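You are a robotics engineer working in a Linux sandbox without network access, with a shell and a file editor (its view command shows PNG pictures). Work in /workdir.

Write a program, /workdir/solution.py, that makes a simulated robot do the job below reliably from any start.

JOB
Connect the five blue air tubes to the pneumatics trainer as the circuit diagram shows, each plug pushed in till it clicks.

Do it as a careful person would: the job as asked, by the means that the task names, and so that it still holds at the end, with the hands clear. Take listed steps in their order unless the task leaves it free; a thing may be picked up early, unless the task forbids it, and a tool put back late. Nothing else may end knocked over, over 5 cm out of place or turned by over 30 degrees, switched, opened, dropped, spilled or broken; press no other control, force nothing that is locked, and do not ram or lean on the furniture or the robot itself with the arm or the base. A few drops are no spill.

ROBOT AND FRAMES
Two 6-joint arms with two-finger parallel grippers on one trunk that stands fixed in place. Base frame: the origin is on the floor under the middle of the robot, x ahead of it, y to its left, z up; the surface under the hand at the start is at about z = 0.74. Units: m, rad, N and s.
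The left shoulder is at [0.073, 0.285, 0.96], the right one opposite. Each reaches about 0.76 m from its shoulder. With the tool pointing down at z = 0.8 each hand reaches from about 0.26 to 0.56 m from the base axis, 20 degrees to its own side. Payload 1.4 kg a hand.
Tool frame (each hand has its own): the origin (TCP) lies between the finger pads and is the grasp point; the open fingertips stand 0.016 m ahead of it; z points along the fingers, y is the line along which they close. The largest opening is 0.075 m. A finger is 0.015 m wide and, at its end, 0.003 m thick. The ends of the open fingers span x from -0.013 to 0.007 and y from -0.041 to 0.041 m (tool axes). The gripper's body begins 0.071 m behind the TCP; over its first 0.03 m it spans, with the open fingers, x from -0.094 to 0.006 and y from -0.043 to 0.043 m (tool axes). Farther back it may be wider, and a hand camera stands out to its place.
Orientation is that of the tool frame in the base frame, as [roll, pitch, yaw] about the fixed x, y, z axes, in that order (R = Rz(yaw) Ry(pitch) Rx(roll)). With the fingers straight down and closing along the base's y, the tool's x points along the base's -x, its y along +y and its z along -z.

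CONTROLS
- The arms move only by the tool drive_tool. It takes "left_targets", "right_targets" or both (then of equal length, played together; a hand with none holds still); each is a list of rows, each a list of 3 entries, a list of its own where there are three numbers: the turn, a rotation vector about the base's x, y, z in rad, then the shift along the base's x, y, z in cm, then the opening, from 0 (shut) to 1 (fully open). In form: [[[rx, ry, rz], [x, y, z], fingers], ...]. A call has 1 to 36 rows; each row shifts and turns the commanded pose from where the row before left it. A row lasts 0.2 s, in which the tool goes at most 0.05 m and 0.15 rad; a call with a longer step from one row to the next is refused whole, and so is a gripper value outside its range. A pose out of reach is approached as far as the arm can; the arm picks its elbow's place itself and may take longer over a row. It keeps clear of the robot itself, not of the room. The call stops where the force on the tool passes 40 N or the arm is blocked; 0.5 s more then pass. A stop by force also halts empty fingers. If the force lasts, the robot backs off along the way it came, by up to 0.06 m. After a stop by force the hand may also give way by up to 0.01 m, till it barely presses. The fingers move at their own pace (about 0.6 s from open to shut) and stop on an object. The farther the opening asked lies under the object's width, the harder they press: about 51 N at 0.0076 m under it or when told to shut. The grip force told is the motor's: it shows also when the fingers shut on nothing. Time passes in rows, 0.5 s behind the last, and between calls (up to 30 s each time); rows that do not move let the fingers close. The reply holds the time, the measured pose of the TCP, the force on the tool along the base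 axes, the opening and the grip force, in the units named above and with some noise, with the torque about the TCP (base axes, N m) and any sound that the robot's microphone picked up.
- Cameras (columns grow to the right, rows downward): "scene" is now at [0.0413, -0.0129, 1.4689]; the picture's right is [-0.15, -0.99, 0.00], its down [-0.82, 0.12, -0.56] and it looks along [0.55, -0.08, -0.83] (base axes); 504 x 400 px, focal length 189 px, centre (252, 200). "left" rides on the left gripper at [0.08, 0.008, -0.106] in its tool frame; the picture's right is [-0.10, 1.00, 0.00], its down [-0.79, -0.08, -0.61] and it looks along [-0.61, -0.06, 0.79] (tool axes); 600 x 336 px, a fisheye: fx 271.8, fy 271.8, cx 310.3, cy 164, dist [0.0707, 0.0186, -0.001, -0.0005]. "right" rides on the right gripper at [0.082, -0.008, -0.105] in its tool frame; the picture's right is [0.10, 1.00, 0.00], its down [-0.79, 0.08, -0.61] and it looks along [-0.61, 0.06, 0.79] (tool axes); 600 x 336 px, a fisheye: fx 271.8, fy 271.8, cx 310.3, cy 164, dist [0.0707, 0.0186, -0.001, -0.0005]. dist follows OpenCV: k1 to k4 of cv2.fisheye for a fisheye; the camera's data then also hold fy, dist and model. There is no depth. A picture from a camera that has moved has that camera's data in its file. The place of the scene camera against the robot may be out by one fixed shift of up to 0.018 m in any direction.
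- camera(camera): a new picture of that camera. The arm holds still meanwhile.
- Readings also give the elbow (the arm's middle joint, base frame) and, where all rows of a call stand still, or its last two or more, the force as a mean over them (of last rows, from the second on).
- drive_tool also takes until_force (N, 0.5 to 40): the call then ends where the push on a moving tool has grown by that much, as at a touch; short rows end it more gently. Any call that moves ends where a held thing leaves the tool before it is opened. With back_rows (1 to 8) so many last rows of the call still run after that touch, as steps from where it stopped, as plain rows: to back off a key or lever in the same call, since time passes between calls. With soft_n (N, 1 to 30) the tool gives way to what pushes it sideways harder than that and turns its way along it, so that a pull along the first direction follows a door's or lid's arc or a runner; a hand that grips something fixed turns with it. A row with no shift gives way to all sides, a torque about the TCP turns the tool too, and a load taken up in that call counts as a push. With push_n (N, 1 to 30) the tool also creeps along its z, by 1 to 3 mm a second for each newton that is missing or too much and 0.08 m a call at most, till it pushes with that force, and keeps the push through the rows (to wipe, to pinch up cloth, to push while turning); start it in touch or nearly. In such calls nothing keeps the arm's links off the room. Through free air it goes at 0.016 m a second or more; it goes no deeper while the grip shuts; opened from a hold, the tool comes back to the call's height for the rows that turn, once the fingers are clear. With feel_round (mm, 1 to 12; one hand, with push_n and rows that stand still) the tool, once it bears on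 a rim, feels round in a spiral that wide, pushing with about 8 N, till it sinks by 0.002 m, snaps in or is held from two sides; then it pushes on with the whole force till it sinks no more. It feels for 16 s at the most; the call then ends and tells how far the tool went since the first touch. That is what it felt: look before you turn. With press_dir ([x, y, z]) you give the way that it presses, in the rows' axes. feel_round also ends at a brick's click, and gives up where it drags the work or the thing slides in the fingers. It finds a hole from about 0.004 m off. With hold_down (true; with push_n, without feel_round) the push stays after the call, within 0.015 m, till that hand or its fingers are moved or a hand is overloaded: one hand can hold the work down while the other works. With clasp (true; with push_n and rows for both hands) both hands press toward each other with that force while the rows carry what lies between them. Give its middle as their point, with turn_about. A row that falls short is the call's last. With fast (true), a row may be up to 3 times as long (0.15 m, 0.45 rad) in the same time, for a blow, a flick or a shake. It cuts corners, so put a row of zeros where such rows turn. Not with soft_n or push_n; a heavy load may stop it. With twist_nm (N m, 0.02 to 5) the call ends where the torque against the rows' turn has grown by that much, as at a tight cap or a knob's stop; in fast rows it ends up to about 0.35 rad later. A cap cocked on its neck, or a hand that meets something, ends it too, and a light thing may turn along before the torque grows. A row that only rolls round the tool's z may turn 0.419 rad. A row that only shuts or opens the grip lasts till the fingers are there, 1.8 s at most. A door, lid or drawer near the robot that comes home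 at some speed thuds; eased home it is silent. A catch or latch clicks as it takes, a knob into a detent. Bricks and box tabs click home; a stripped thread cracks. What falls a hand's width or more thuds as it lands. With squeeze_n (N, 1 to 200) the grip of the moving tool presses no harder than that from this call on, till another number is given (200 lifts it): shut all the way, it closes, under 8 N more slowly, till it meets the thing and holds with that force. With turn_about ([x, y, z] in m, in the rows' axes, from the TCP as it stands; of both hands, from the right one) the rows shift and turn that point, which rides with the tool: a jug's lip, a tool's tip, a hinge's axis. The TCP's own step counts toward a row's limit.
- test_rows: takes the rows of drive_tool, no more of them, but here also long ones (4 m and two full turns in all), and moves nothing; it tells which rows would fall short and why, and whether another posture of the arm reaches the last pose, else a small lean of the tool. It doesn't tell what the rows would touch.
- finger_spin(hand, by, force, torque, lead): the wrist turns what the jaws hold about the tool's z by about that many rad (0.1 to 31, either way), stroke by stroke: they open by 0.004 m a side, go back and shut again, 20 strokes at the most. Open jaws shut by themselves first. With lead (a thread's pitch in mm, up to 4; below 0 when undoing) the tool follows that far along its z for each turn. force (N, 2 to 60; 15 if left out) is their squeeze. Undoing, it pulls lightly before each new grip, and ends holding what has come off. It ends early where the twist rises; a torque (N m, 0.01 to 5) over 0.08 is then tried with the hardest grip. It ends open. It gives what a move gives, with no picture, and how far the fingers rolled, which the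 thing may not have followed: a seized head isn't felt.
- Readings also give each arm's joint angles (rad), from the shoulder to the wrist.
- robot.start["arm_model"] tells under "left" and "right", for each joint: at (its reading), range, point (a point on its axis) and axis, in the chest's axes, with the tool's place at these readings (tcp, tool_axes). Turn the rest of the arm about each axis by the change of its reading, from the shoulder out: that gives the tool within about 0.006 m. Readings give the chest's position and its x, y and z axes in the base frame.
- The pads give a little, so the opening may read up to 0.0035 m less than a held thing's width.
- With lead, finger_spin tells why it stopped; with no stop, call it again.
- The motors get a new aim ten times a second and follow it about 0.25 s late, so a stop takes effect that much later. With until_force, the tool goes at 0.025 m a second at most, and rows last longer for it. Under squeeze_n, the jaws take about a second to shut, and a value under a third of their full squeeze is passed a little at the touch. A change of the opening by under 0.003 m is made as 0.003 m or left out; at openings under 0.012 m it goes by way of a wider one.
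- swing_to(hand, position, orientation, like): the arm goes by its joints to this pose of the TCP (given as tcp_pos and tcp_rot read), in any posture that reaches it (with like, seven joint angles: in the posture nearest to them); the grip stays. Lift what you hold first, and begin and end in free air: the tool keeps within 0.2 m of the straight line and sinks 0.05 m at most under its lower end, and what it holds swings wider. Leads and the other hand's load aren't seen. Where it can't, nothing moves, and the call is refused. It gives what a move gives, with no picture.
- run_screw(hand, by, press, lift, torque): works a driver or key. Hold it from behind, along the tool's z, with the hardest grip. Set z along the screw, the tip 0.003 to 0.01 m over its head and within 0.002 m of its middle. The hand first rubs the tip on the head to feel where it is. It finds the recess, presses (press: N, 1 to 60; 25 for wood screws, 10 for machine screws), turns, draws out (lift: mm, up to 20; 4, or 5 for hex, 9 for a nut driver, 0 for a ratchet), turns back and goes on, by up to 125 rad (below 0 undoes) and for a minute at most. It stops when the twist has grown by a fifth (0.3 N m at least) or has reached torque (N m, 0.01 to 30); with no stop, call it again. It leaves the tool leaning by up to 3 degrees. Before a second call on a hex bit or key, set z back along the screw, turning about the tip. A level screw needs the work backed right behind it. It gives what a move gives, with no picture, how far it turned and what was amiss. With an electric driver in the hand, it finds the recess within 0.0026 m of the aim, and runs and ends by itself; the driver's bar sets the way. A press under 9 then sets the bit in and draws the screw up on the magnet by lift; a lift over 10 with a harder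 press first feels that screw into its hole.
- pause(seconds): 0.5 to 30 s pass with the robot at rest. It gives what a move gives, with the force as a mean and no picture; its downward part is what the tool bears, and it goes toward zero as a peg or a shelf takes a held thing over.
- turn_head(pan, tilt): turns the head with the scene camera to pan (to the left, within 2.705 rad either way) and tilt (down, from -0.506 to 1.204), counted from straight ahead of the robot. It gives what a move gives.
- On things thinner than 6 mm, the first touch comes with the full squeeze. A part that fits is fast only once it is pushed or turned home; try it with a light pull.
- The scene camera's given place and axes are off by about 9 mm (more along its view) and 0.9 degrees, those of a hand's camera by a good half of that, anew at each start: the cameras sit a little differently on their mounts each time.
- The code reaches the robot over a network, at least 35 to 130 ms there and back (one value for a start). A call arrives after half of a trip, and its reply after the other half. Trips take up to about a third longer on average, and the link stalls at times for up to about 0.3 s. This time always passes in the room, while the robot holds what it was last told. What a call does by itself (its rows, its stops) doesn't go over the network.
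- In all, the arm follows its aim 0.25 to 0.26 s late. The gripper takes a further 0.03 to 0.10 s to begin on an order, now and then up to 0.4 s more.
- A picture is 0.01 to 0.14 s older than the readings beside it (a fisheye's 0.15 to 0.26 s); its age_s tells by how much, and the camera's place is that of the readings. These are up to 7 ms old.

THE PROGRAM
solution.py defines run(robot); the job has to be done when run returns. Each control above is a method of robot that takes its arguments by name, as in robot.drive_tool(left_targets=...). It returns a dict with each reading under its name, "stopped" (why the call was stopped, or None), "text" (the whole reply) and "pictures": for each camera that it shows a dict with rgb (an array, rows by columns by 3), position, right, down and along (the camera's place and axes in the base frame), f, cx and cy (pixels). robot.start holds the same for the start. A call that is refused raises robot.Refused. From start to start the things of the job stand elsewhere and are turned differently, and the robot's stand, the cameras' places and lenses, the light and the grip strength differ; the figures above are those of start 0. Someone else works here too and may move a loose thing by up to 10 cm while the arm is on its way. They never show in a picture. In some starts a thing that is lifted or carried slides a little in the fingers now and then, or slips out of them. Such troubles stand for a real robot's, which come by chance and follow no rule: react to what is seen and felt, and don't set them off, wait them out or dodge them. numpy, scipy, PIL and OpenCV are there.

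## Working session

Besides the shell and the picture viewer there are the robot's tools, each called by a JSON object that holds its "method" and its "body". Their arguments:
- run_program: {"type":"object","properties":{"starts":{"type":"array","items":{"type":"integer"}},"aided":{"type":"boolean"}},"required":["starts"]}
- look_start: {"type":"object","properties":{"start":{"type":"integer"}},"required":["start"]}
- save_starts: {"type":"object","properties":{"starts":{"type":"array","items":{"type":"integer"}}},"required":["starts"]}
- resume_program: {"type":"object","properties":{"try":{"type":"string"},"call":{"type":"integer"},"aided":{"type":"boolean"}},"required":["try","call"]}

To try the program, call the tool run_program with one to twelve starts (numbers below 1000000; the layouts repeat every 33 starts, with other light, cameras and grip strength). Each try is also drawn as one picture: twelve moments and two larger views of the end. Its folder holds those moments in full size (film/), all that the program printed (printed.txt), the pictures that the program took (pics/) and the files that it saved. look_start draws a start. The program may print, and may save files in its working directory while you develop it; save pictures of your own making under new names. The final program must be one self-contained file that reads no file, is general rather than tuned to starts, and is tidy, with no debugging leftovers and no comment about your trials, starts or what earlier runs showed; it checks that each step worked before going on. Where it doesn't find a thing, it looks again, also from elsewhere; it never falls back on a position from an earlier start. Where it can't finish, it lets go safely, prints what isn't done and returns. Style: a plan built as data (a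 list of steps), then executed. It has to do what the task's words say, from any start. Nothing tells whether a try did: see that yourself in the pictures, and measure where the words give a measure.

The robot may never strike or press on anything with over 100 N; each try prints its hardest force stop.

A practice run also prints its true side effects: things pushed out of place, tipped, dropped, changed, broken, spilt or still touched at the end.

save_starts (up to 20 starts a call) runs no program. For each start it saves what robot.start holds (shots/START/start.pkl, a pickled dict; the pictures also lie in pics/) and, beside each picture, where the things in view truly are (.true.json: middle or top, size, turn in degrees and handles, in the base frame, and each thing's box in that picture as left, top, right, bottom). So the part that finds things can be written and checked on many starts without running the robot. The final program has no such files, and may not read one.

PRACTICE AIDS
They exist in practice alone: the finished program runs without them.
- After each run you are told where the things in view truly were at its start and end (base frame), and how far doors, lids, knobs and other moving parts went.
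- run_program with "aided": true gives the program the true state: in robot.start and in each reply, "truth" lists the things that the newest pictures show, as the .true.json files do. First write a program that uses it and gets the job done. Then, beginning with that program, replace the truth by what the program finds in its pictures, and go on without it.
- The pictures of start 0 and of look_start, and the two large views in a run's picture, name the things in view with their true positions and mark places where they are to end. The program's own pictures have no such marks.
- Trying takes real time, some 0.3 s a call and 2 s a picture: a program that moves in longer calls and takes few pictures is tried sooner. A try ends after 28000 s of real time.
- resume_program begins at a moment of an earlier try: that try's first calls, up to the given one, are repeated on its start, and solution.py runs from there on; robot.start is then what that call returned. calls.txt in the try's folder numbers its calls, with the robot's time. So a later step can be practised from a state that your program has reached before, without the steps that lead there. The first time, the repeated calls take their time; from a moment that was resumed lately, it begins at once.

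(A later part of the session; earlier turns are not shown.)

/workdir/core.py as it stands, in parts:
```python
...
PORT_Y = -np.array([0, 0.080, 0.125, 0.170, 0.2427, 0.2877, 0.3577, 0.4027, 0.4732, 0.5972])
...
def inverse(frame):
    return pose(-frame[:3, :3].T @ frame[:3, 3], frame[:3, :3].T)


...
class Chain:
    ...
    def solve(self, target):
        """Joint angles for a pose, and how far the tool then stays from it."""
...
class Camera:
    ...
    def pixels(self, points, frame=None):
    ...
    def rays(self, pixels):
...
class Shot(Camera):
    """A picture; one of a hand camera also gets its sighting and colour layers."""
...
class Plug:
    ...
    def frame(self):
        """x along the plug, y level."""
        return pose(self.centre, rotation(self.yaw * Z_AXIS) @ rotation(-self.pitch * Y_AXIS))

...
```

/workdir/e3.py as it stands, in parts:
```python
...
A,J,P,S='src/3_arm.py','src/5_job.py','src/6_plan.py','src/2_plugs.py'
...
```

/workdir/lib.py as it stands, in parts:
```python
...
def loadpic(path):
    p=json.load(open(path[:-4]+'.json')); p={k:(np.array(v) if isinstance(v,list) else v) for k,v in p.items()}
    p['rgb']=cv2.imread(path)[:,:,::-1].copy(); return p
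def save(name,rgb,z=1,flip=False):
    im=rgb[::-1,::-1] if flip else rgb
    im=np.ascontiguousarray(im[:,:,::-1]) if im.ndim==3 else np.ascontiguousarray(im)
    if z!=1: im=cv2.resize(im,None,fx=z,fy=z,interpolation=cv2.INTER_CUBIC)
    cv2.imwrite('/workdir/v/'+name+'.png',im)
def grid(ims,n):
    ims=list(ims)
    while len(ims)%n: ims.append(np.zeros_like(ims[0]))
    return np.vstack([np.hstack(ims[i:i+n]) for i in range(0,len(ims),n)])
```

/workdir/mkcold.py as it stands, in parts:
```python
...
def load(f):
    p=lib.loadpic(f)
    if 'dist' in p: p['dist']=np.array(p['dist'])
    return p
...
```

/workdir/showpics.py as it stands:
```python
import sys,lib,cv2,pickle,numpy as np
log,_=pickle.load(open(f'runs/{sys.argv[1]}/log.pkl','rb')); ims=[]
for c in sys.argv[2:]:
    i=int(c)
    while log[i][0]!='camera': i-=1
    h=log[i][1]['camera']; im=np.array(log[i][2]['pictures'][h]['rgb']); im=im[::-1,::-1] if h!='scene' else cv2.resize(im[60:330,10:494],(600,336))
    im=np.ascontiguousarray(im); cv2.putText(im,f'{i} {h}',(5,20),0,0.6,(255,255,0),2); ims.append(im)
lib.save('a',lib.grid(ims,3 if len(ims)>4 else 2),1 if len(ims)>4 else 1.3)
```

View /workdir/v/a.png

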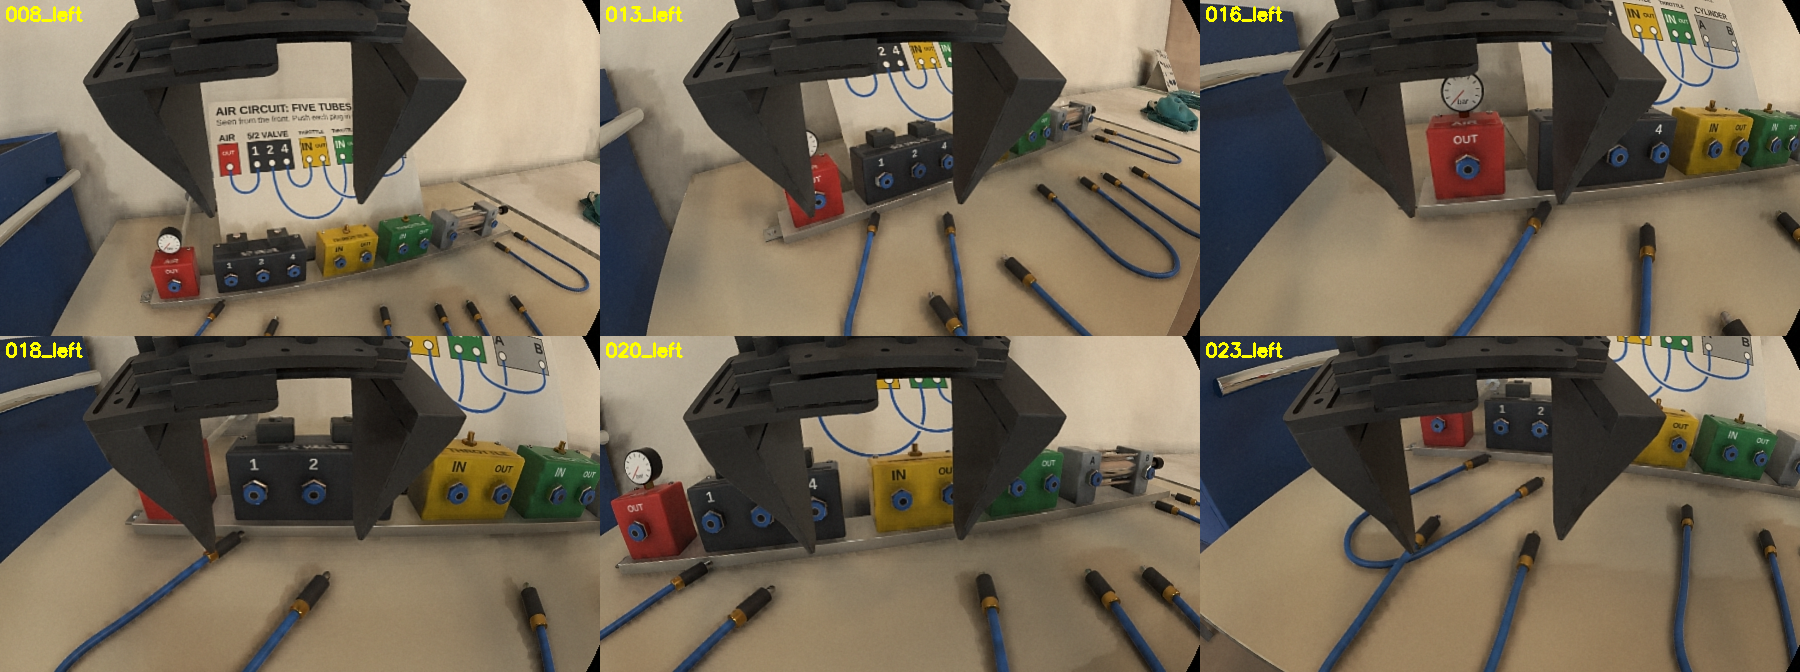

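```bash
cd /workdir && export OMP_NUM_THREADS=1 OPENBLAS_NUM_THREADS=1 && cat > t61.py <<'EOF'
import pickle,numpy as np,lib,core,cv2
from core import *
np.set_printoptions(suppress=True,precision=1)
S,table=pickle.load(open('t60.pkl','rb')); cams={}
for f,fr in S:
    p=lib.loadpic(f); p['dist']=np.array(p['dist']); c=Shot(p); c.frame=inverse(table)@fr; cams[int(f.split('/')[-1][:3])]=c
def tri(name,**obs):
    A=np.zeros((3,3)); b=np.zeros(3); L=[]
    for k,(x,y) in obs.items():
        c=cams[int(k[1:])]; d=c.rays([599-x,335-y]); P=np.eye(3)-np.outer(d,d); A+=P; b+=P@c.frame[:3,3]; L.append((P,c.frame[:3,3]))
    p=np.linalg.solve(A,b); print(name,p*1e3,np.array([np.linalg.norm(P@(p-o)) for P,o in L])*1e3)
if __name__=='__main__':
    tri('gauge centre',p8=(169,242),p16=(261,91),p20=(38,132),p58=(42,117))
    tri('gauge top',p8=(169,231),p16=(261,70),p20=(36,114),p58=(40,90))
    tri('air top fl',p8=(152,266),p16=(226,126),p20=(11,161))
    tri('valve top fl',p8=(214,264),p18=(228,114),p13=(261,153))
    tri('solenoid',p8=(237,234),p18=(275,84),p13=(280,129))
    tri('yellow knob',p8=(345,223),p18=(470,97),p16=(513,101),p20=(319,110))
    tri('plate fl',p8=(148,305),p20=(16,237),p13=(190,246))
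EOF
python3 t61.py; cat > t62.py <<'EOF'
from t61 import *
ims=[]
for k,pt in ((58,[0,0,.045]),(20,[0,0,.045]),(16,[0,-.17,.045]),(18,[0,-.243,.045]),(100,[0,-.125,.045]),(13,[0,-.08,.045])):
    c=cams[k]; u,v=c.pixels(np.array(pt)); Z=8; im=cv2.getRectSubPix(c.rgb,(64,64),(float(u),float(v))); im=cv2.resize(im,None,fx=Z,fy=Z,interpolation=cv2.INTER_CUBIC).clip(0,255).astype(np.uint8)
    for x,r,col in ((0.002,0.008,(0,255,0)),(0.007,0.0125,(255,255,0))):
        a=np.linspace(0,6.28,24); P=np.array(pt)+np.c_[0*a+x,r*np.cos(a),r*np.sin(a)]
        for q in (c.pixels(P)-[u,v]+32)*Z: cv2.circle(im,tuple(int(t) for t in q),2,col,-1)
    ims.append(np.ascontiguousarray(im[::-1,::-1]))
lib.save('a',lib.grid(ims,3),1)
EOF
python3 t62.py
```

```text
gauge centre [33.2  0.4 97.9] [1.  0.2 1.2 0.4]
gauge top [ 34.9  -2.  114.6] [1.5 1.5 1.5 1.4]
air top fl [12.3 26.6 77.3] [1.6 1.5 1.1]
valve top fl [ 11.2 -59.8  76.9] [4.9 1.9 4.8]
solenoid [ 44.5 -95.8  91.7] [1.7 2.1 1. ]
yellow knob [  46.2 -268.9   83.6] [3.5 1.4 2.7 2.2]
plate fl [-1.7 43.5  8. ] [6.6 1.4 5.4]
```

View /workdir/v/a.png

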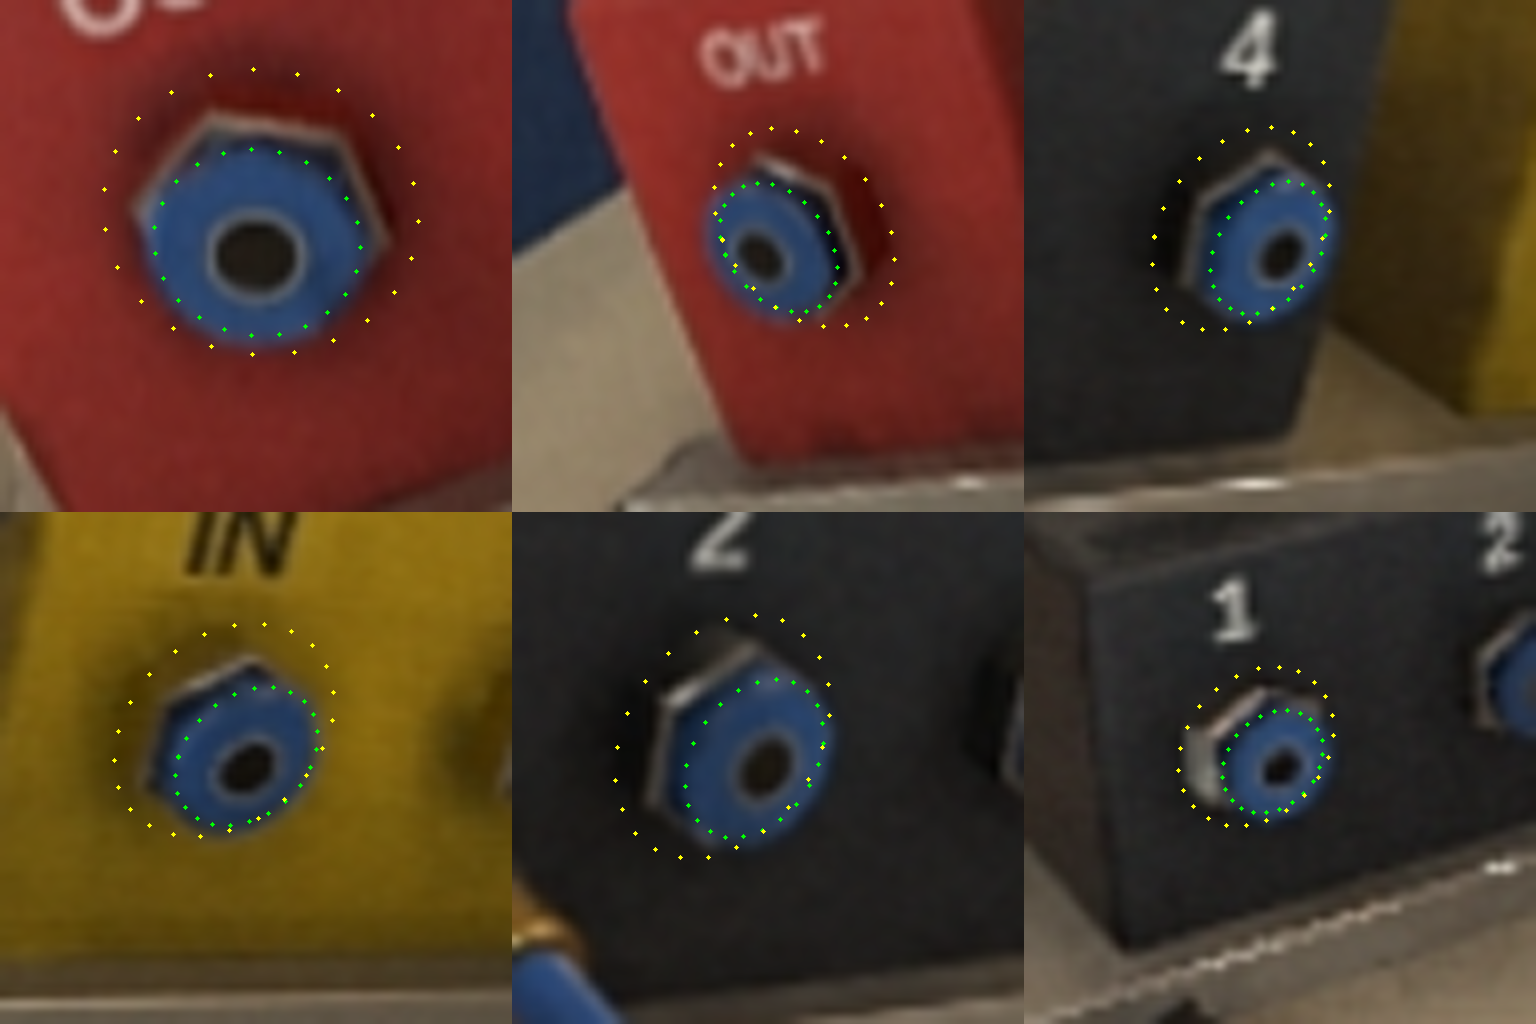

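```bash
cd /workdir && cat > t63.py <<'EOF'
import pickle,sys,numpy as np
np.set_printoptions(suppress=True,precision=3,linewidth=200)
log,ex=pickle.load(open(f'runs/{sys.argv[1]}/log.pkl','rb')); s=sys.argv[4] if len(sys.argv)>4 else 'left'
for i in range(int(sys.argv[2]),int(sys.argv[3])):
    n,k,r=log[i]
    if n=='camera': continue
    rows=k.get(s+'_targets',[]); d=np.sum([x[1] for x in rows],0) if rows else None
    print(i,len(rows),d,np.array(r[s+'_tcp_pos']),np.array(r[s+'_tcp_rot']),np.array(r[s+'_ft_force']),r[s+'_opening'],np.array(r[s+'_joint angles'])[[0,1,3,4,5,6]],(r['stopped'] or '')[:60])
print(log[31][2]['text'][:1200] if len(sys.argv)>5 else '')
EOF
python3 t63.py 052_start1195 13 50 left x; python3 showpics.py 052_start1195 14 36
```

```text
13 10 [  7.755   9.808 -12.401] [0.496 0.257 0.788] [3.105 0.394 3.091] [-0.4 -0.3  0.8] 0.0302 [0.115 0.649 1.766 0.333 1.632 0.059] 
15 2 [ 0.759 -0.049 -1.446] [0.5   0.257 0.771] [3.105 0.381 3.105] [-5.6  0.3  1.8] 0.0302 [0.115 0.709 1.737 0.319 1.635 0.073] 
16 4 [ 0.522 -0.009 -1.081] [0.507 0.256 0.762] [3.105 0.384 3.103] [-1.7  0.2  0.3] 0.0302 [0.115 0.749 1.71  0.302 1.635 0.073] 
17 4 [ 0.587  0.021 -1.154] [0.513 0.256 0.75 ] [3.107 0.384 3.107] [-1.6 -0.1  1.1] 0.0302 [0.113 0.792 1.684 0.284 1.635 0.072] 
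18 2 [0. 0. 0.] [0.513 0.257 0.75 ] [3.105 0.384 3.108] [-2.7  0.5  0.7] 0.0218 [0.112 0.792 1.684 0.284 1.637 0.073] 
19 2 [-0.112  0.01   0.191] [0.513 0.258 0.75 ] [3.107 0.384 3.11 ] [-1.9  0.2  1.9] 0.0218 [0.11  0.792 1.686 0.283 1.635 0.073] 
20 2 [0. 0. 0.] [0.513 0.257 0.75 ] [3.107 0.384 3.11 ] [ 0.5 -1.5 -0.1] 0.0239 [0.112 0.792 1.686 0.284 1.635 0.073] 
21 3 [-1.877 -0.094  4.653] [0.496 0.257 0.795] [3.106 0.388 3.108] [ 1.5  0.1 -2.3] 0.0239 [0.115 0.639 1.751 0.368 1.637 0.077] 
22 2 [0.227 0.094 5.76 ] [0.496 0.257 0.852] [3.109 0.386 3.106] [ 4.4 -0.1 -0.4] 0.0239 [0.115 0.539 1.662 0.559 1.635 0.077] 
23 6 [-7.864  2.988  5.504] [0.416 0.287 0.91 ] [ 3.108 -0.015  3.131] [-2.1  0.1 -0.2] 0.0239 [0.049 0.536 1.426 1.197 1.604 0.037] 
25 7 [-10.96    1.998   1.15 ] [0.309 0.305 0.921] [ 3.112 -0.171  3.133] [ 2.1 -0.6  0.7] 0.0239 [ 0.     0.267  1.801  1.244  1.602 -0.007] 
27 8 [  0.193 -16.287  -0.129] [0.308 0.145 0.92 ] [ 3.082 -0.148  3.125] [-0.9  1.  -0.6] 0.0239 [0.482 0.396 1.627 1.278 1.557 0.461] 
29 7 [10.779  1.529 -1.053] [0.416 0.159 0.91 ] [ 3.096 -0.007  3.121] [-1.7  0.7 -1.2] 0.0239 [0.358 0.644 1.251 1.269 1.613 0.339] 
31 10 [  9.535   9.696 -10.945] [0.495 0.245 0.86 ] [ 3.098 -0.123  3.11 ] [ 7.4 -1.8  0.9] 0.0298 [0.127 1.145 0.571 1.552 1.602 0.096] 
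32 5 [ 1.011  0.493 -3.927] [0.509 0.248 0.828] [ 3.103 -0.091  3.108] [ 0.  -0.3  0.1] 0.0298 [0.119 1.194 0.595 1.445 1.602 0.086] 
33 4 [ 0.031  0.283 -1.68 ] [0.507 0.251 0.81 ] [ 3.103 -0.098  3.108] [-2.1  0.5 -0.1] 0.0298 [0.112 1.197 0.661 1.384 1.602 0.079] 
34 4 [ 0.108  0.059 -0.441] [0.508 0.252 0.809] [ 3.103 -0.094  3.109] [-1.8 -0.3  0.7] 0.0298 [0.112 1.197 0.661 1.379 1.602 0.079] 
35 4 [ 0.052  0.017 -0.364] [0.509 0.253 0.807] [ 3.1   -0.093  3.11 ] [-0.9  0.3  1.5] 0.0298 [0.108 1.201 0.665 1.372 1.606 0.079] 
37 1 [ 0.079  0.019 -0.891] [0.503 0.255 0.792] [ 3.1   -0.178  3.129] [-0.2  0.9  0.7] 0.0298 [0.101 1.382 0.384 1.555 1.595 0.087] 
38 4 [-0.139  0.002 -1.192] [0.519 0.253 0.795] [ 3.107 -0.089  3.129] [0.6 0.  4.9] 0.0298 [0.103 1.312 0.487 1.435 1.597 0.089] 
39 5 [-0.512  0.141 -1.5  ] [0.518 0.254 0.795] [ 3.11  -0.065  3.129] [-6.3  1.1  8.3] 0.0298 [0.101 1.23  0.646 1.333 1.595 0.089] 
40 2 [0. 0. 0.] [0.514 0.254 0.793] [ 3.11  -0.085  3.127] [-10.4   1.9   8.6] 0.0267 [0.101 1.243 0.632 1.354 1.595 0.087] 
41 1 [ 1.043  0.173 -0.018] [0.515 0.255 0.793] [ 3.11  -0.065  3.127] [ 9.  -0.7  9.2] 0.0267 [0.099 1.201 0.709 1.299 1.597 0.086] 
42 3 [-0.262 -0.448  2.754] [0.513 0.253 0.792] [ 3.112 -0.054  3.123] [10.1 -0.5  1.3] 0.0267 [0.103 1.166 0.782 1.25  1.595 0.084] 
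43 2 [0. 0. 0.] [0.513 0.253 0.792] [ 3.112 -0.054  3.123] [ 6.7  1.  -0.6] 0.0269 [0.103 1.168 0.778 1.251 1.595 0.084] 
44 3 [ 0.077 -0.323  4.851] [0.515 0.253 0.794] [ 3.114 -0.059  3.122] [ -2.9   2.8 -18.3] 0.0269 [0.103 1.189 0.733 1.281 1.593 0.084] 
45 1 [-0.097  0.113  2.235] [0.515 0.253 0.797] [ 3.112 -0.077  3.122] [ 15.2   0.1 -22.2] 0.0269 [0.103 1.223 0.654 1.342 1.593 0.084] 
46 1 [0.   0.02 0.03] [0.508 0.254 0.791] [ 3.105 -0.128  3.124] [ -3.9   1.4 -21.3] 0.0269 [0.103 1.281 0.574 1.415 1.597 0.086] 
47 7 [-9.177  3.667  4.491] [0.533 0.253 0.808] [3.124 0.037 3.126] [-9.5  1.7  2.5] 0.0269 [0.098 1.134 0.766 1.206 1.59  0.084] stopped in row 2 (left hand): the force on the tool passed i
48 8 [-10.977   3.677  10.166] [0.449 0.28  0.856] [ 3.114 -0.023  3.138] [-2.6  0.3 -0.8] 0.0248 [0.056 0.723 1.34  1.101 1.597 0.054] stopped in row 4 (left hand): the held thing left the tool; 
49 5 [-2.577  0.967  5.366] [0.429 0.289 0.911] [3.116 0.023 3.138] [1.2 0.1 0.4] 0.0248 [0.038 0.55  1.391 1.182 1.599 0.037] 
clock: 146.9
left_tcp_pos: [0.4946, 0.2451, 0.8598]
left_tcp_rot: [3.098, -0.123, 3.11]
left_ft_force: [7.4, -1.8, 0.9]
left_moment: [0.04, 0.03, 0.01]
left_opening: 0.0298
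left_grip_force: 0.1
left_joint angles: [0.127, 1.145, 0.0, 0.571, 1.552, 1.602, 0.096]
left_elbow: [0.3181, 0.267, 1.0691]
left hand out of reach, approached as far as the arm can: row 5 (row 5: joint 4 at its end (1 is at the shoulder); short by 0.02 m and 0.017 rad)
right_tcp_pos: [0.2703, -0.4196, 1.0]
right_tcp_rot: [3.138, 0.005, -3.14]
right_ft_force: [-1.4, 0.6, -1.3]
right_moment: [0.02, 0.0, -0.03]
right_opening: 0.075
right_grip_force: 0.1
right_joint angles: [-0.443, 0.033, 0.0, 1.712, 1.395, 1.566, -0.445]
right_elbow: [0.086, -0.3122, 1.2241]
left joints allow a turn about the tool's z of: [2.094, -1.92]
chest position: [-0.0001, -0.0001, 0.96]
chest axes: [[1.0, 0.0, 0.0], [0.0, 1.0, 0.0], [0.0, 0.0, 1.0]]
head pan, tilt: [0.0, 0.948]
```

View /workdir/v/a.png

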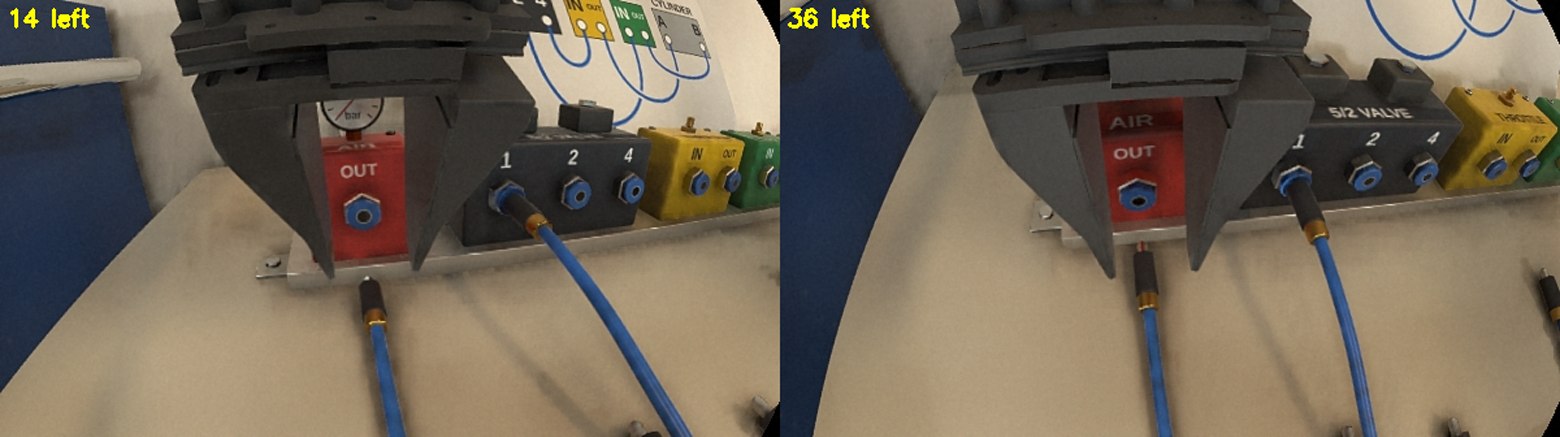

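```bash
cd /workdir && export OMP_NUM_THREADS=1 OPENBLAS_NUM_THREADS=1 && cat > t64.py <<'EOF'
"""grasps near the trainer in logged runs"""
import re,glob,numpy as np
from core import PORT_Y
rows=[]
for f in sorted(glob.glob('runs/0[3-9]*/notes.txt')):
    L=open(f).read().split('\n')
    for i,l in enumerate(L):
        m=re.match(r'(\d+) GRASP \[(\d), (\d)\] (\w+) (\w+) \[(.*?)\] (\S+) (\S+) (\S+) (\S+) (\S+)',l)
        if not m: continue
        p=np.array(m[6].split(),float); yaw,tilt,place=float(m[7]),float(m[8]),float(m[9])
        nxt=[x for x in L[i+1:i+14]]; c=next((x for x in nxt if ' closed ' in x),None)
        if c is None: continue
        gap=float(re.search(r'0\.\d+',c)[0]); x=p[0]+place*np.cos(yaw); y=p[1]+place*np.sin(yaw)
        at=next((x for x in nxt if 'at grasp' in x),'')
        corner=x+np.cos(yaw)*(0.094*np.cos(tilt)-0.06*np.sin(tilt))
        if corner>0.015 and p[2]<0.03: rows.append((corner,f"{f[5:18]:14} {m[1]:4} {m[5]:4} x {x*1e3:4.0f} y {y*1e3:5.0f} dy {(y-PORT_Y[abs(PORT_Y-y).argmin()])*1e3:4.0f} z {p[2]*1e3:3.0f} yaw {yaw:5.2f} tilt {tilt} corner {corner*1e3:3.0f} gap {gap*1e3:.1f} {at[at.find('['):][:20]}"))
for _,r in sorted(rows,reverse=True)[:70]: print(r)
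EOF
python3 t64.py
```

```text
052_start1195  30   None x  -28 y    -2 dy   -2 z   6 yaw -0.02 tilt 0.0 corner  66 gap 26.7 [  8.2  -2.1  25.9  
031_start132/  298  5    x  -34 y  -320 dy  -33 z   5 yaw -0.17 tilt 0.3 corner  37 gap 10.4 [-1.4 -0.1  2.5 -1.7
032_start126/  157  3    x  -23 y  -171 dy   -1 z   4 yaw -0.18 tilt 0.45 corner  35 gap 10.5 [-1.1  0.   1.7  0.2
031_start106/  102  0    x  -24 y     6 dy    6 z   5 yaw  0.03 tilt 0.45 corner  35 gap 10.4 [-0.9 -0.1  6.3  2.6
030_start63/n  115  3    x  -24 y  -148 dy   22 z   4 yaw -0.09 tilt 0.45 corner  34 gap 10.4 [-0.2  0.4  0.4  5.2
049_start126/  159  3    x  -24 y  -170 dy   -0 z   6 yaw -0.17 tilt 0.45 corner  34 gap 10.2 [-1.3  0.8  3.3  2. 
031_start132/  213  6    x  -25 y  -275 dy   13 z   7 yaw  0.06 tilt 0.45 corner  33 gap 10.4 [-0.8 -0.4  0.4 -7.1
030_start57/n  488  7    x  -26 y  -508 dy  -35 z   8 yaw  0.04 tilt 0.45 corner  33 gap 10.6 [-2.3 -0.2  1.   7.2
049_start126/  399  6    x  -26 y  -211 dy   31 z   6 yaw -0.06 tilt 0.45 corner  32 gap 10.5 [-0.4 -1.1  0.6 -5.1
031_start106/  84   0    x  -26 y    -6 dy   -6 z   6 yaw -0.08 tilt 0.45 corner  32 gap 0.0 [ -1.3   1.3   9.5  
032_start120/  48   1    x  -26 y    -7 dy   -7 z   3 yaw  0.27 tilt 0.45 corner  31 gap 10.6 [-3.8  0.1  4.3 -4.6
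052_start1195  12   0    x  -28 y    -1 dy   -1 z   5 yaw -0.03 tilt 0.45 corner  31 gap 21.8 [-0.3 -0.3  1.1 -2.5
032_start127/  403  7    x  -26 y  -562 dy   35 z   6 yaw -0.30 tilt 0.45 corner  30 gap 10.2 [ 0.4 -0.7  1.3 -3.9
049_start1179  444  5    x  -27 y  -326 dy   31 z   2 yaw  0.24 tilt 0.45 corner  30 gap 0.0 [-4.5 -0.3 12.1 -6. 
046_start1132  62   3    x  -29 y  -162 dy    8 z   9 yaw  0.01 tilt 0.45 corner  30 gap 10.5 [-1.3  0.9  1.7 -7.9
052_start1195  56   0    x  -30 y    -1 dy   -1 z   6 yaw -0.02 tilt 0.45 corner  29 gap 10.5 [ -0.8  -0.1   0.1  
031_start109/  83   1    x  -32 y   -82 dy   -2 z   4 yaw -0.04 tilt 0.45 corner  26 gap 10.5 [ 0.2  0.   1.6 -0.5
049_start1161  134  1    x  -33 y  -100 dy  -20 z   5 yaw -0.20 tilt 0.45 corner  25 gap 10.6 [ 1.   0.7  2.7 -2.1
049_start1182  153  3    x  -34 y  -153 dy   17 z   6 yaw  0.02 tilt 0.45 corner  25 gap 10.5 [-0.7 -1.4  0.3 -4.4
031_start101/  194  2    x  -34 y  -298 dy  -10 z   3 yaw  0.08 tilt 0.45 corner  24 gap 10.1 [ 0.6 -0.4  1.  -2.5
032_start120/  385  7    x  -35 y  -513 dy  -39 z   6 yaw  0.06 tilt 0.45 corner  23 gap 10.3 [-0.  -1.  -0.1  0. 
031_start106/  402  7    x  -36 y  -604 dy   -7 z   6 yaw  0.10 tilt 0.45 corner  22 gap 10.4 [-0.8 -0.9  1.  -1.3
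042_start1132  85   1    x  -36 y   -89 dy   -9 z   4 yaw -0.12 tilt 0.45 corner  22 gap 10.5 [-0.5 -0.3  1.9 -3.1
031_start111/  45   0    x  -29 y    14 dy   14 z   3 yaw -0.52 tilt 0.45 corner  22 gap 10.2 [-3.5  2.5  6.1 -2.2
049_start1132  45   0    x  -33 y    89 dy   89 z   4 yaw -0.33 tilt 0.45 corner  22 gap 10.5 [-0.4 -0.1  1.   1.2
049_start1161  211  4    x  -36 y  -260 dy  -18 z   1 yaw -0.17 tilt 0.45 corner  22 gap 10.6 [-0.6  0.6  1.9 -1.1
042_start1132  45   0    x  -33 y    89 dy   89 z   4 yaw -0.35 tilt 0.45 corner  22 gap 10.2 [-0.3  0.5  0.7  0.7
042_start1108  202  6    x  -37 y  -348 dy   10 z   6 yaw  0.09 tilt 0.45 corner  21 gap 10.2 [-1.1 -0.8  0.2 -5.3
031_start109/  45   0    x  -34 y    89 dy   89 z   5 yaw -0.35 tilt 0.45 corner  21 gap 10.3 [-0.2 -0.4  0.1  2.9
030_start52/n  194  6    x  -38 y  -348 dy   10 z   6 yaw  0.10 tilt 0.45 corner  20 gap 10.4 [-0.2 -0.6  0.4 -1.3
049_start1132  85   1    x  -38 y   -93 dy  -13 z   3 yaw -0.14 tilt 0.45 corner  20 gap 10.5 [ 0.3 -0.2  1.8 -0.5
031_start113/  118  3    x  -37 y  -184 dy  -14 z   4 yaw -0.28 tilt 0.45 corner  20 gap 10.4 [ -1.1   0.5   0.9  
032_start120/  155  3    x  -39 y  -113 dy   12 z   4 yaw -0.10 tilt 0.45 corner  19 gap 10.4 [-0.1 -0.6  1.  -0.6
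031_start113/  346  9    x  -28 y  -521 dy  -48 z   6 yaw  0.63 tilt 0.45 corner  19 gap 10.4 [-0.5 -0.3 -0.7  0.3
032_start130/  118  4    x  -23 y  -146 dy  -21 z   4 yaw  0.35 tilt 0.6 corner  18 gap 10.2 [-0.7 -0.3  1.9  4.3
030_start51/n  170  3    x  -41 y  -146 dy  -21 z   5 yaw  0.17 tilt 0.45 corner  17 gap 10.4 [-0.2  0.4  0.3  1.1
030_start55/n  221  6    x  -41 y  -283 dy    5 z   4 yaw -0.19 tilt 0.45 corner  17 gap 10.4 [-2.  -0.1  1.9 -3.4
030_start63/n  45   1    x  -43 y   -55 dy   25 z   5 yaw -0.07 tilt 0.45 corner  15 gap 10.4 [-0.4 -0.2  2.   3.7
030_start57/n  136  4    x  -37 y  -304 dy  -17 z   5 yaw  0.47 tilt 0.45 corner  15 gap 10.6 [-0.1  0.7  1.   2.4
031_start108/  158  4    x  -43 y  -238 dy    5 z   1 yaw -0.10 tilt 0.45 corner  15 gap 10.5 [-0.3 -1.   2.  -3.1
031_start111/  179  4    x  -43 y  -302 dy  -14 z   4 yaw  0.12 tilt 0.45 corner  15 gap 10.2 [-0.6  0.3  1.7  1.3
032_start120/  193  4    x  -43 y  -260 dy  -17 z   4 yaw -0.14 tilt 0.45 corner  15 gap 10.6 [-0.2 -0.2  1.3  1.7
```

```bash
cd /workdir && export OMP_NUM_THREADS=1 OPENBLAS_NUM_THREADS=1 && grep -c resync runs/0[3-9]*/notes.txt | grep -v ':0' | tr '\n' ' '; cat > t65.py <<'EOF'
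import pickle,glob,numpy as np,re
for f in sorted(glob.glob('runs/0[3-9]*/log.pkl')):
    log,ex=pickle.load(open(f,'rb')); notes=open(f[:-7]+'notes.txt').read().split('\n')
    for i,(n,k,r) in enumerate(log):
        t=r.get('text','')
        if 'out of reach' in t:
            s='left' if 'left_targets' in k else 'right'
            print(f[5:18],i,len(k[s+'_targets']),r['stopped'],t[t.find('arm can')+8:].split('\n')[0][:150],[x[:50] for x in notes if x.startswith(f'{i} ')][:1])
EOF
python3 t65.py
```

```text
runs/030_start34/notes.txt:1 runs/030_start58/notes.txt:2 runs/030_start62/notes.txt:3 runs/030_start63/notes.txt:1 runs/031_start106/notes.txt:1 runs/031_start111/notes.txt:6 runs/031_start112/notes.txt:1 runs/031_start113/notes.txt:1 runs/032_start115/notes.txt:1 runs/032_start126/notes.txt:2 runs/032_start127/notes.txt:1 runs/032_start131/notes.txt:1 runs/042_start1108/notes.txt:6 runs/042_start1132/notes.txt:3 runs/045_start1132/notes.txt:2 runs/046_start1132/notes.txt:2 runs/049_start1132/notes.txt:6 runs/049_start1182/notes.txt:1 runs/052_start1195/notes.txt:4 030_start62/l 305 11 None  row 9 (row 9: the arm would meet the robot's body; short by 0.004 m and 0.0 rad) []
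030_start62/l 307 2 None  row 1 (row 1: the arm would meet the robot's body; short by 0.009 m and 0.0 rad) []
030_start62/l 308 4 None  row 1 (row 1: the arm would meet the robot's body; short by 0.003 m and 0.0 rad) ['308   approach [ 10.    6.5 -32.3]']
030_start62/l 309 5 None  row 1 (row 1: the arm would meet the robot's body; short by 0.005 m and 0.0 rad) ['309 at grasp [-13.7  -9.6  43.5  -2.9  11.1   6. ]']
042_start1108 351 21 None  row 18 (row 18: the arm would meet the robot's body; short by 0.014 m and 0.0 rad) ['351 resync [ 4.4  1.5 26.2 10.5 -2.2 -7.2]']
042_start1108 352 4 None  row 1 (row 1: the arm would meet the robot's body; short by 0.009 m and 0.0 rad) ['352 resync [ 4.4  1.4 26.2 10.5 -2.2 -7.2]']
042_start1108 353 4 None  row 1 (row 1: the arm would meet the robot's body; short by 0.009 m and 0.0 rad) ['353 resync [ 4.4  1.4 26.2 10.5 -2.2 -7.2]']
042_start1108 354 4 None  row 1 (row 1: the arm would meet the robot's body; short by 0.01 m and 0.0 rad) ['354 resync [ 4.3  1.4 26.2 10.5 -2.2 -7.2]']
042_start1108 355 4 None  row 1 (row 1: the arm would meet the robot's body; short by 0.009 m and 0.0 rad) ['355 resync [ 4.3  1.4 26.1 10.5 -2.2 -7.2]']
049_start1132 308 18 None  row 7 (row 7: joint 4 at its end (1 is at the shoulder); short by 0.007 m and 0.14 rad) ['308 resync [-42.5  -8.1  80.5 -19.3 -19.6 971.8]']
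052_start1195 31 10 None  row 5 (row 5: joint 4 at its end (1 is at the shoulder); short by 0.02 m and 0.017 rad) ['31 resync [-18.4 -11.   60.1  10.5   8.4   4.7]']
```

```bash
cd /workdir && cat ed.py && python3 - <<'EOF'
import re,glob,numpy as np
R=[]
for f in sorted(glob.glob('runs/0[3-9]*/notes.txt')):
    L=open(f).read().split('\n')
    for i,l in enumerate(L):
        if 'at grasp' in l and 'closed' in L[i+1]:
            d=np.array(l[l.find('[')+1:l.find(']')].split(),float); g=float(re.search(r'0\.\d+',L[i+1])[0]); R.append((np.linalg.norm(d[:3]),d[:3],g,f[5:18],L[i+1][:20]))
print(len(R))
for r in sorted(R,key=lambda r:-r[0])[:22]: print(round(r[0],1),*r[1:])
EOF
```

```text
def sub(path,old,new):
    s=open(path).read(); assert s.count(old)==1,(path,old[:60],s.count(old)); open(path,'w').write(s.replace(old,new))
def between(path,start,end,new):
    s=open(path).read(); assert s.count(start)==1,(start,s.count(start)); a=s.index(start); b=s.index(end,a) if end else len(s); open(path,'w').write(s[:a]+new+s[b:])
513
46.6 [-13.7  -9.6  43.5] 0.0 030_start62/n 310 closed 0.0 [-13.
27.2 [ 8.2 -2.1 25.9] 0.0267 052_start1195 40 closed on tube 0.
12.9 [-4.5 -0.3 12.1] 0.0 049_start1179 452 closed 0.0 [  2.
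9.9 [ 2.9 -2.4  9.2] 0.0 032_start115/ 267 closed 0.0 [  6.
9.7 [-1.3  1.3  9.5] 0.0 031_start106/ 90 closed 0.0 [  0.8
8.2 [ 2.6 -3.7  6.8] 0.0088 032_start127/ 246 closed 0.0088 [ 
8.1 [-0.3 -0.6  8.1] 0.0054 031_start109/ 162 closed on tube 0
7.5 [-3.5  2.5  6.1] 0.0102 031_start111/ 51 closed 0.0102 [-0
7.4 [1.1 1.8 7.1] 0.0054 049_start1132 166 closed on tube 0
7.4 [-1.4  2.5  6.8] 0.0103 032_start120/ 317 closed 0.0103 [-
7.1 [1.5 1.3 6.8] 0.0054 042_start1132 166 closed on tube 0
6.4 [-0.9 -0.1  6.3] 0.0104 031_start106/ 108 closed 0.0104 [ 
5.7 [-3.8  0.1  4.3] 0.0106 032_start120/ 54 closed 0.0106 [ -
5.6 [-4.   0.6  3.9] 0.0104 049_start1179 286 closed 0.0104 [-
5.4 [-2.6 -3.8  2.8] 0.0104 049_start1179 493 closed 0.0104 [ 
5.4 [3.  0.6 4.4] 0.0054 032_start126/ 464 closed on tube 0
5.3 [-0.3 -3.8  3.7] 0.0054 049_start1132 386 closed on tube 0
5.3 [4.3 2.4 1.9] 0.0054 030_start59/n 337 closed on tube 0
5.3 [1.6 2.  4.6] 0.0104 030_start58/n 418 closed 0.0104 [ 
5.2 [ 4.6 -0.7  2.4] 0.0055 032_start122/ 88 closed on tube 0.
5.2 [4.3 0.7 2.8] 0.0051 042_start1132 595 closed on tube 0
5.1 [ 1.2 -2.8  4.1] 0.0052 049_start1179 336 closed on tube 0
```

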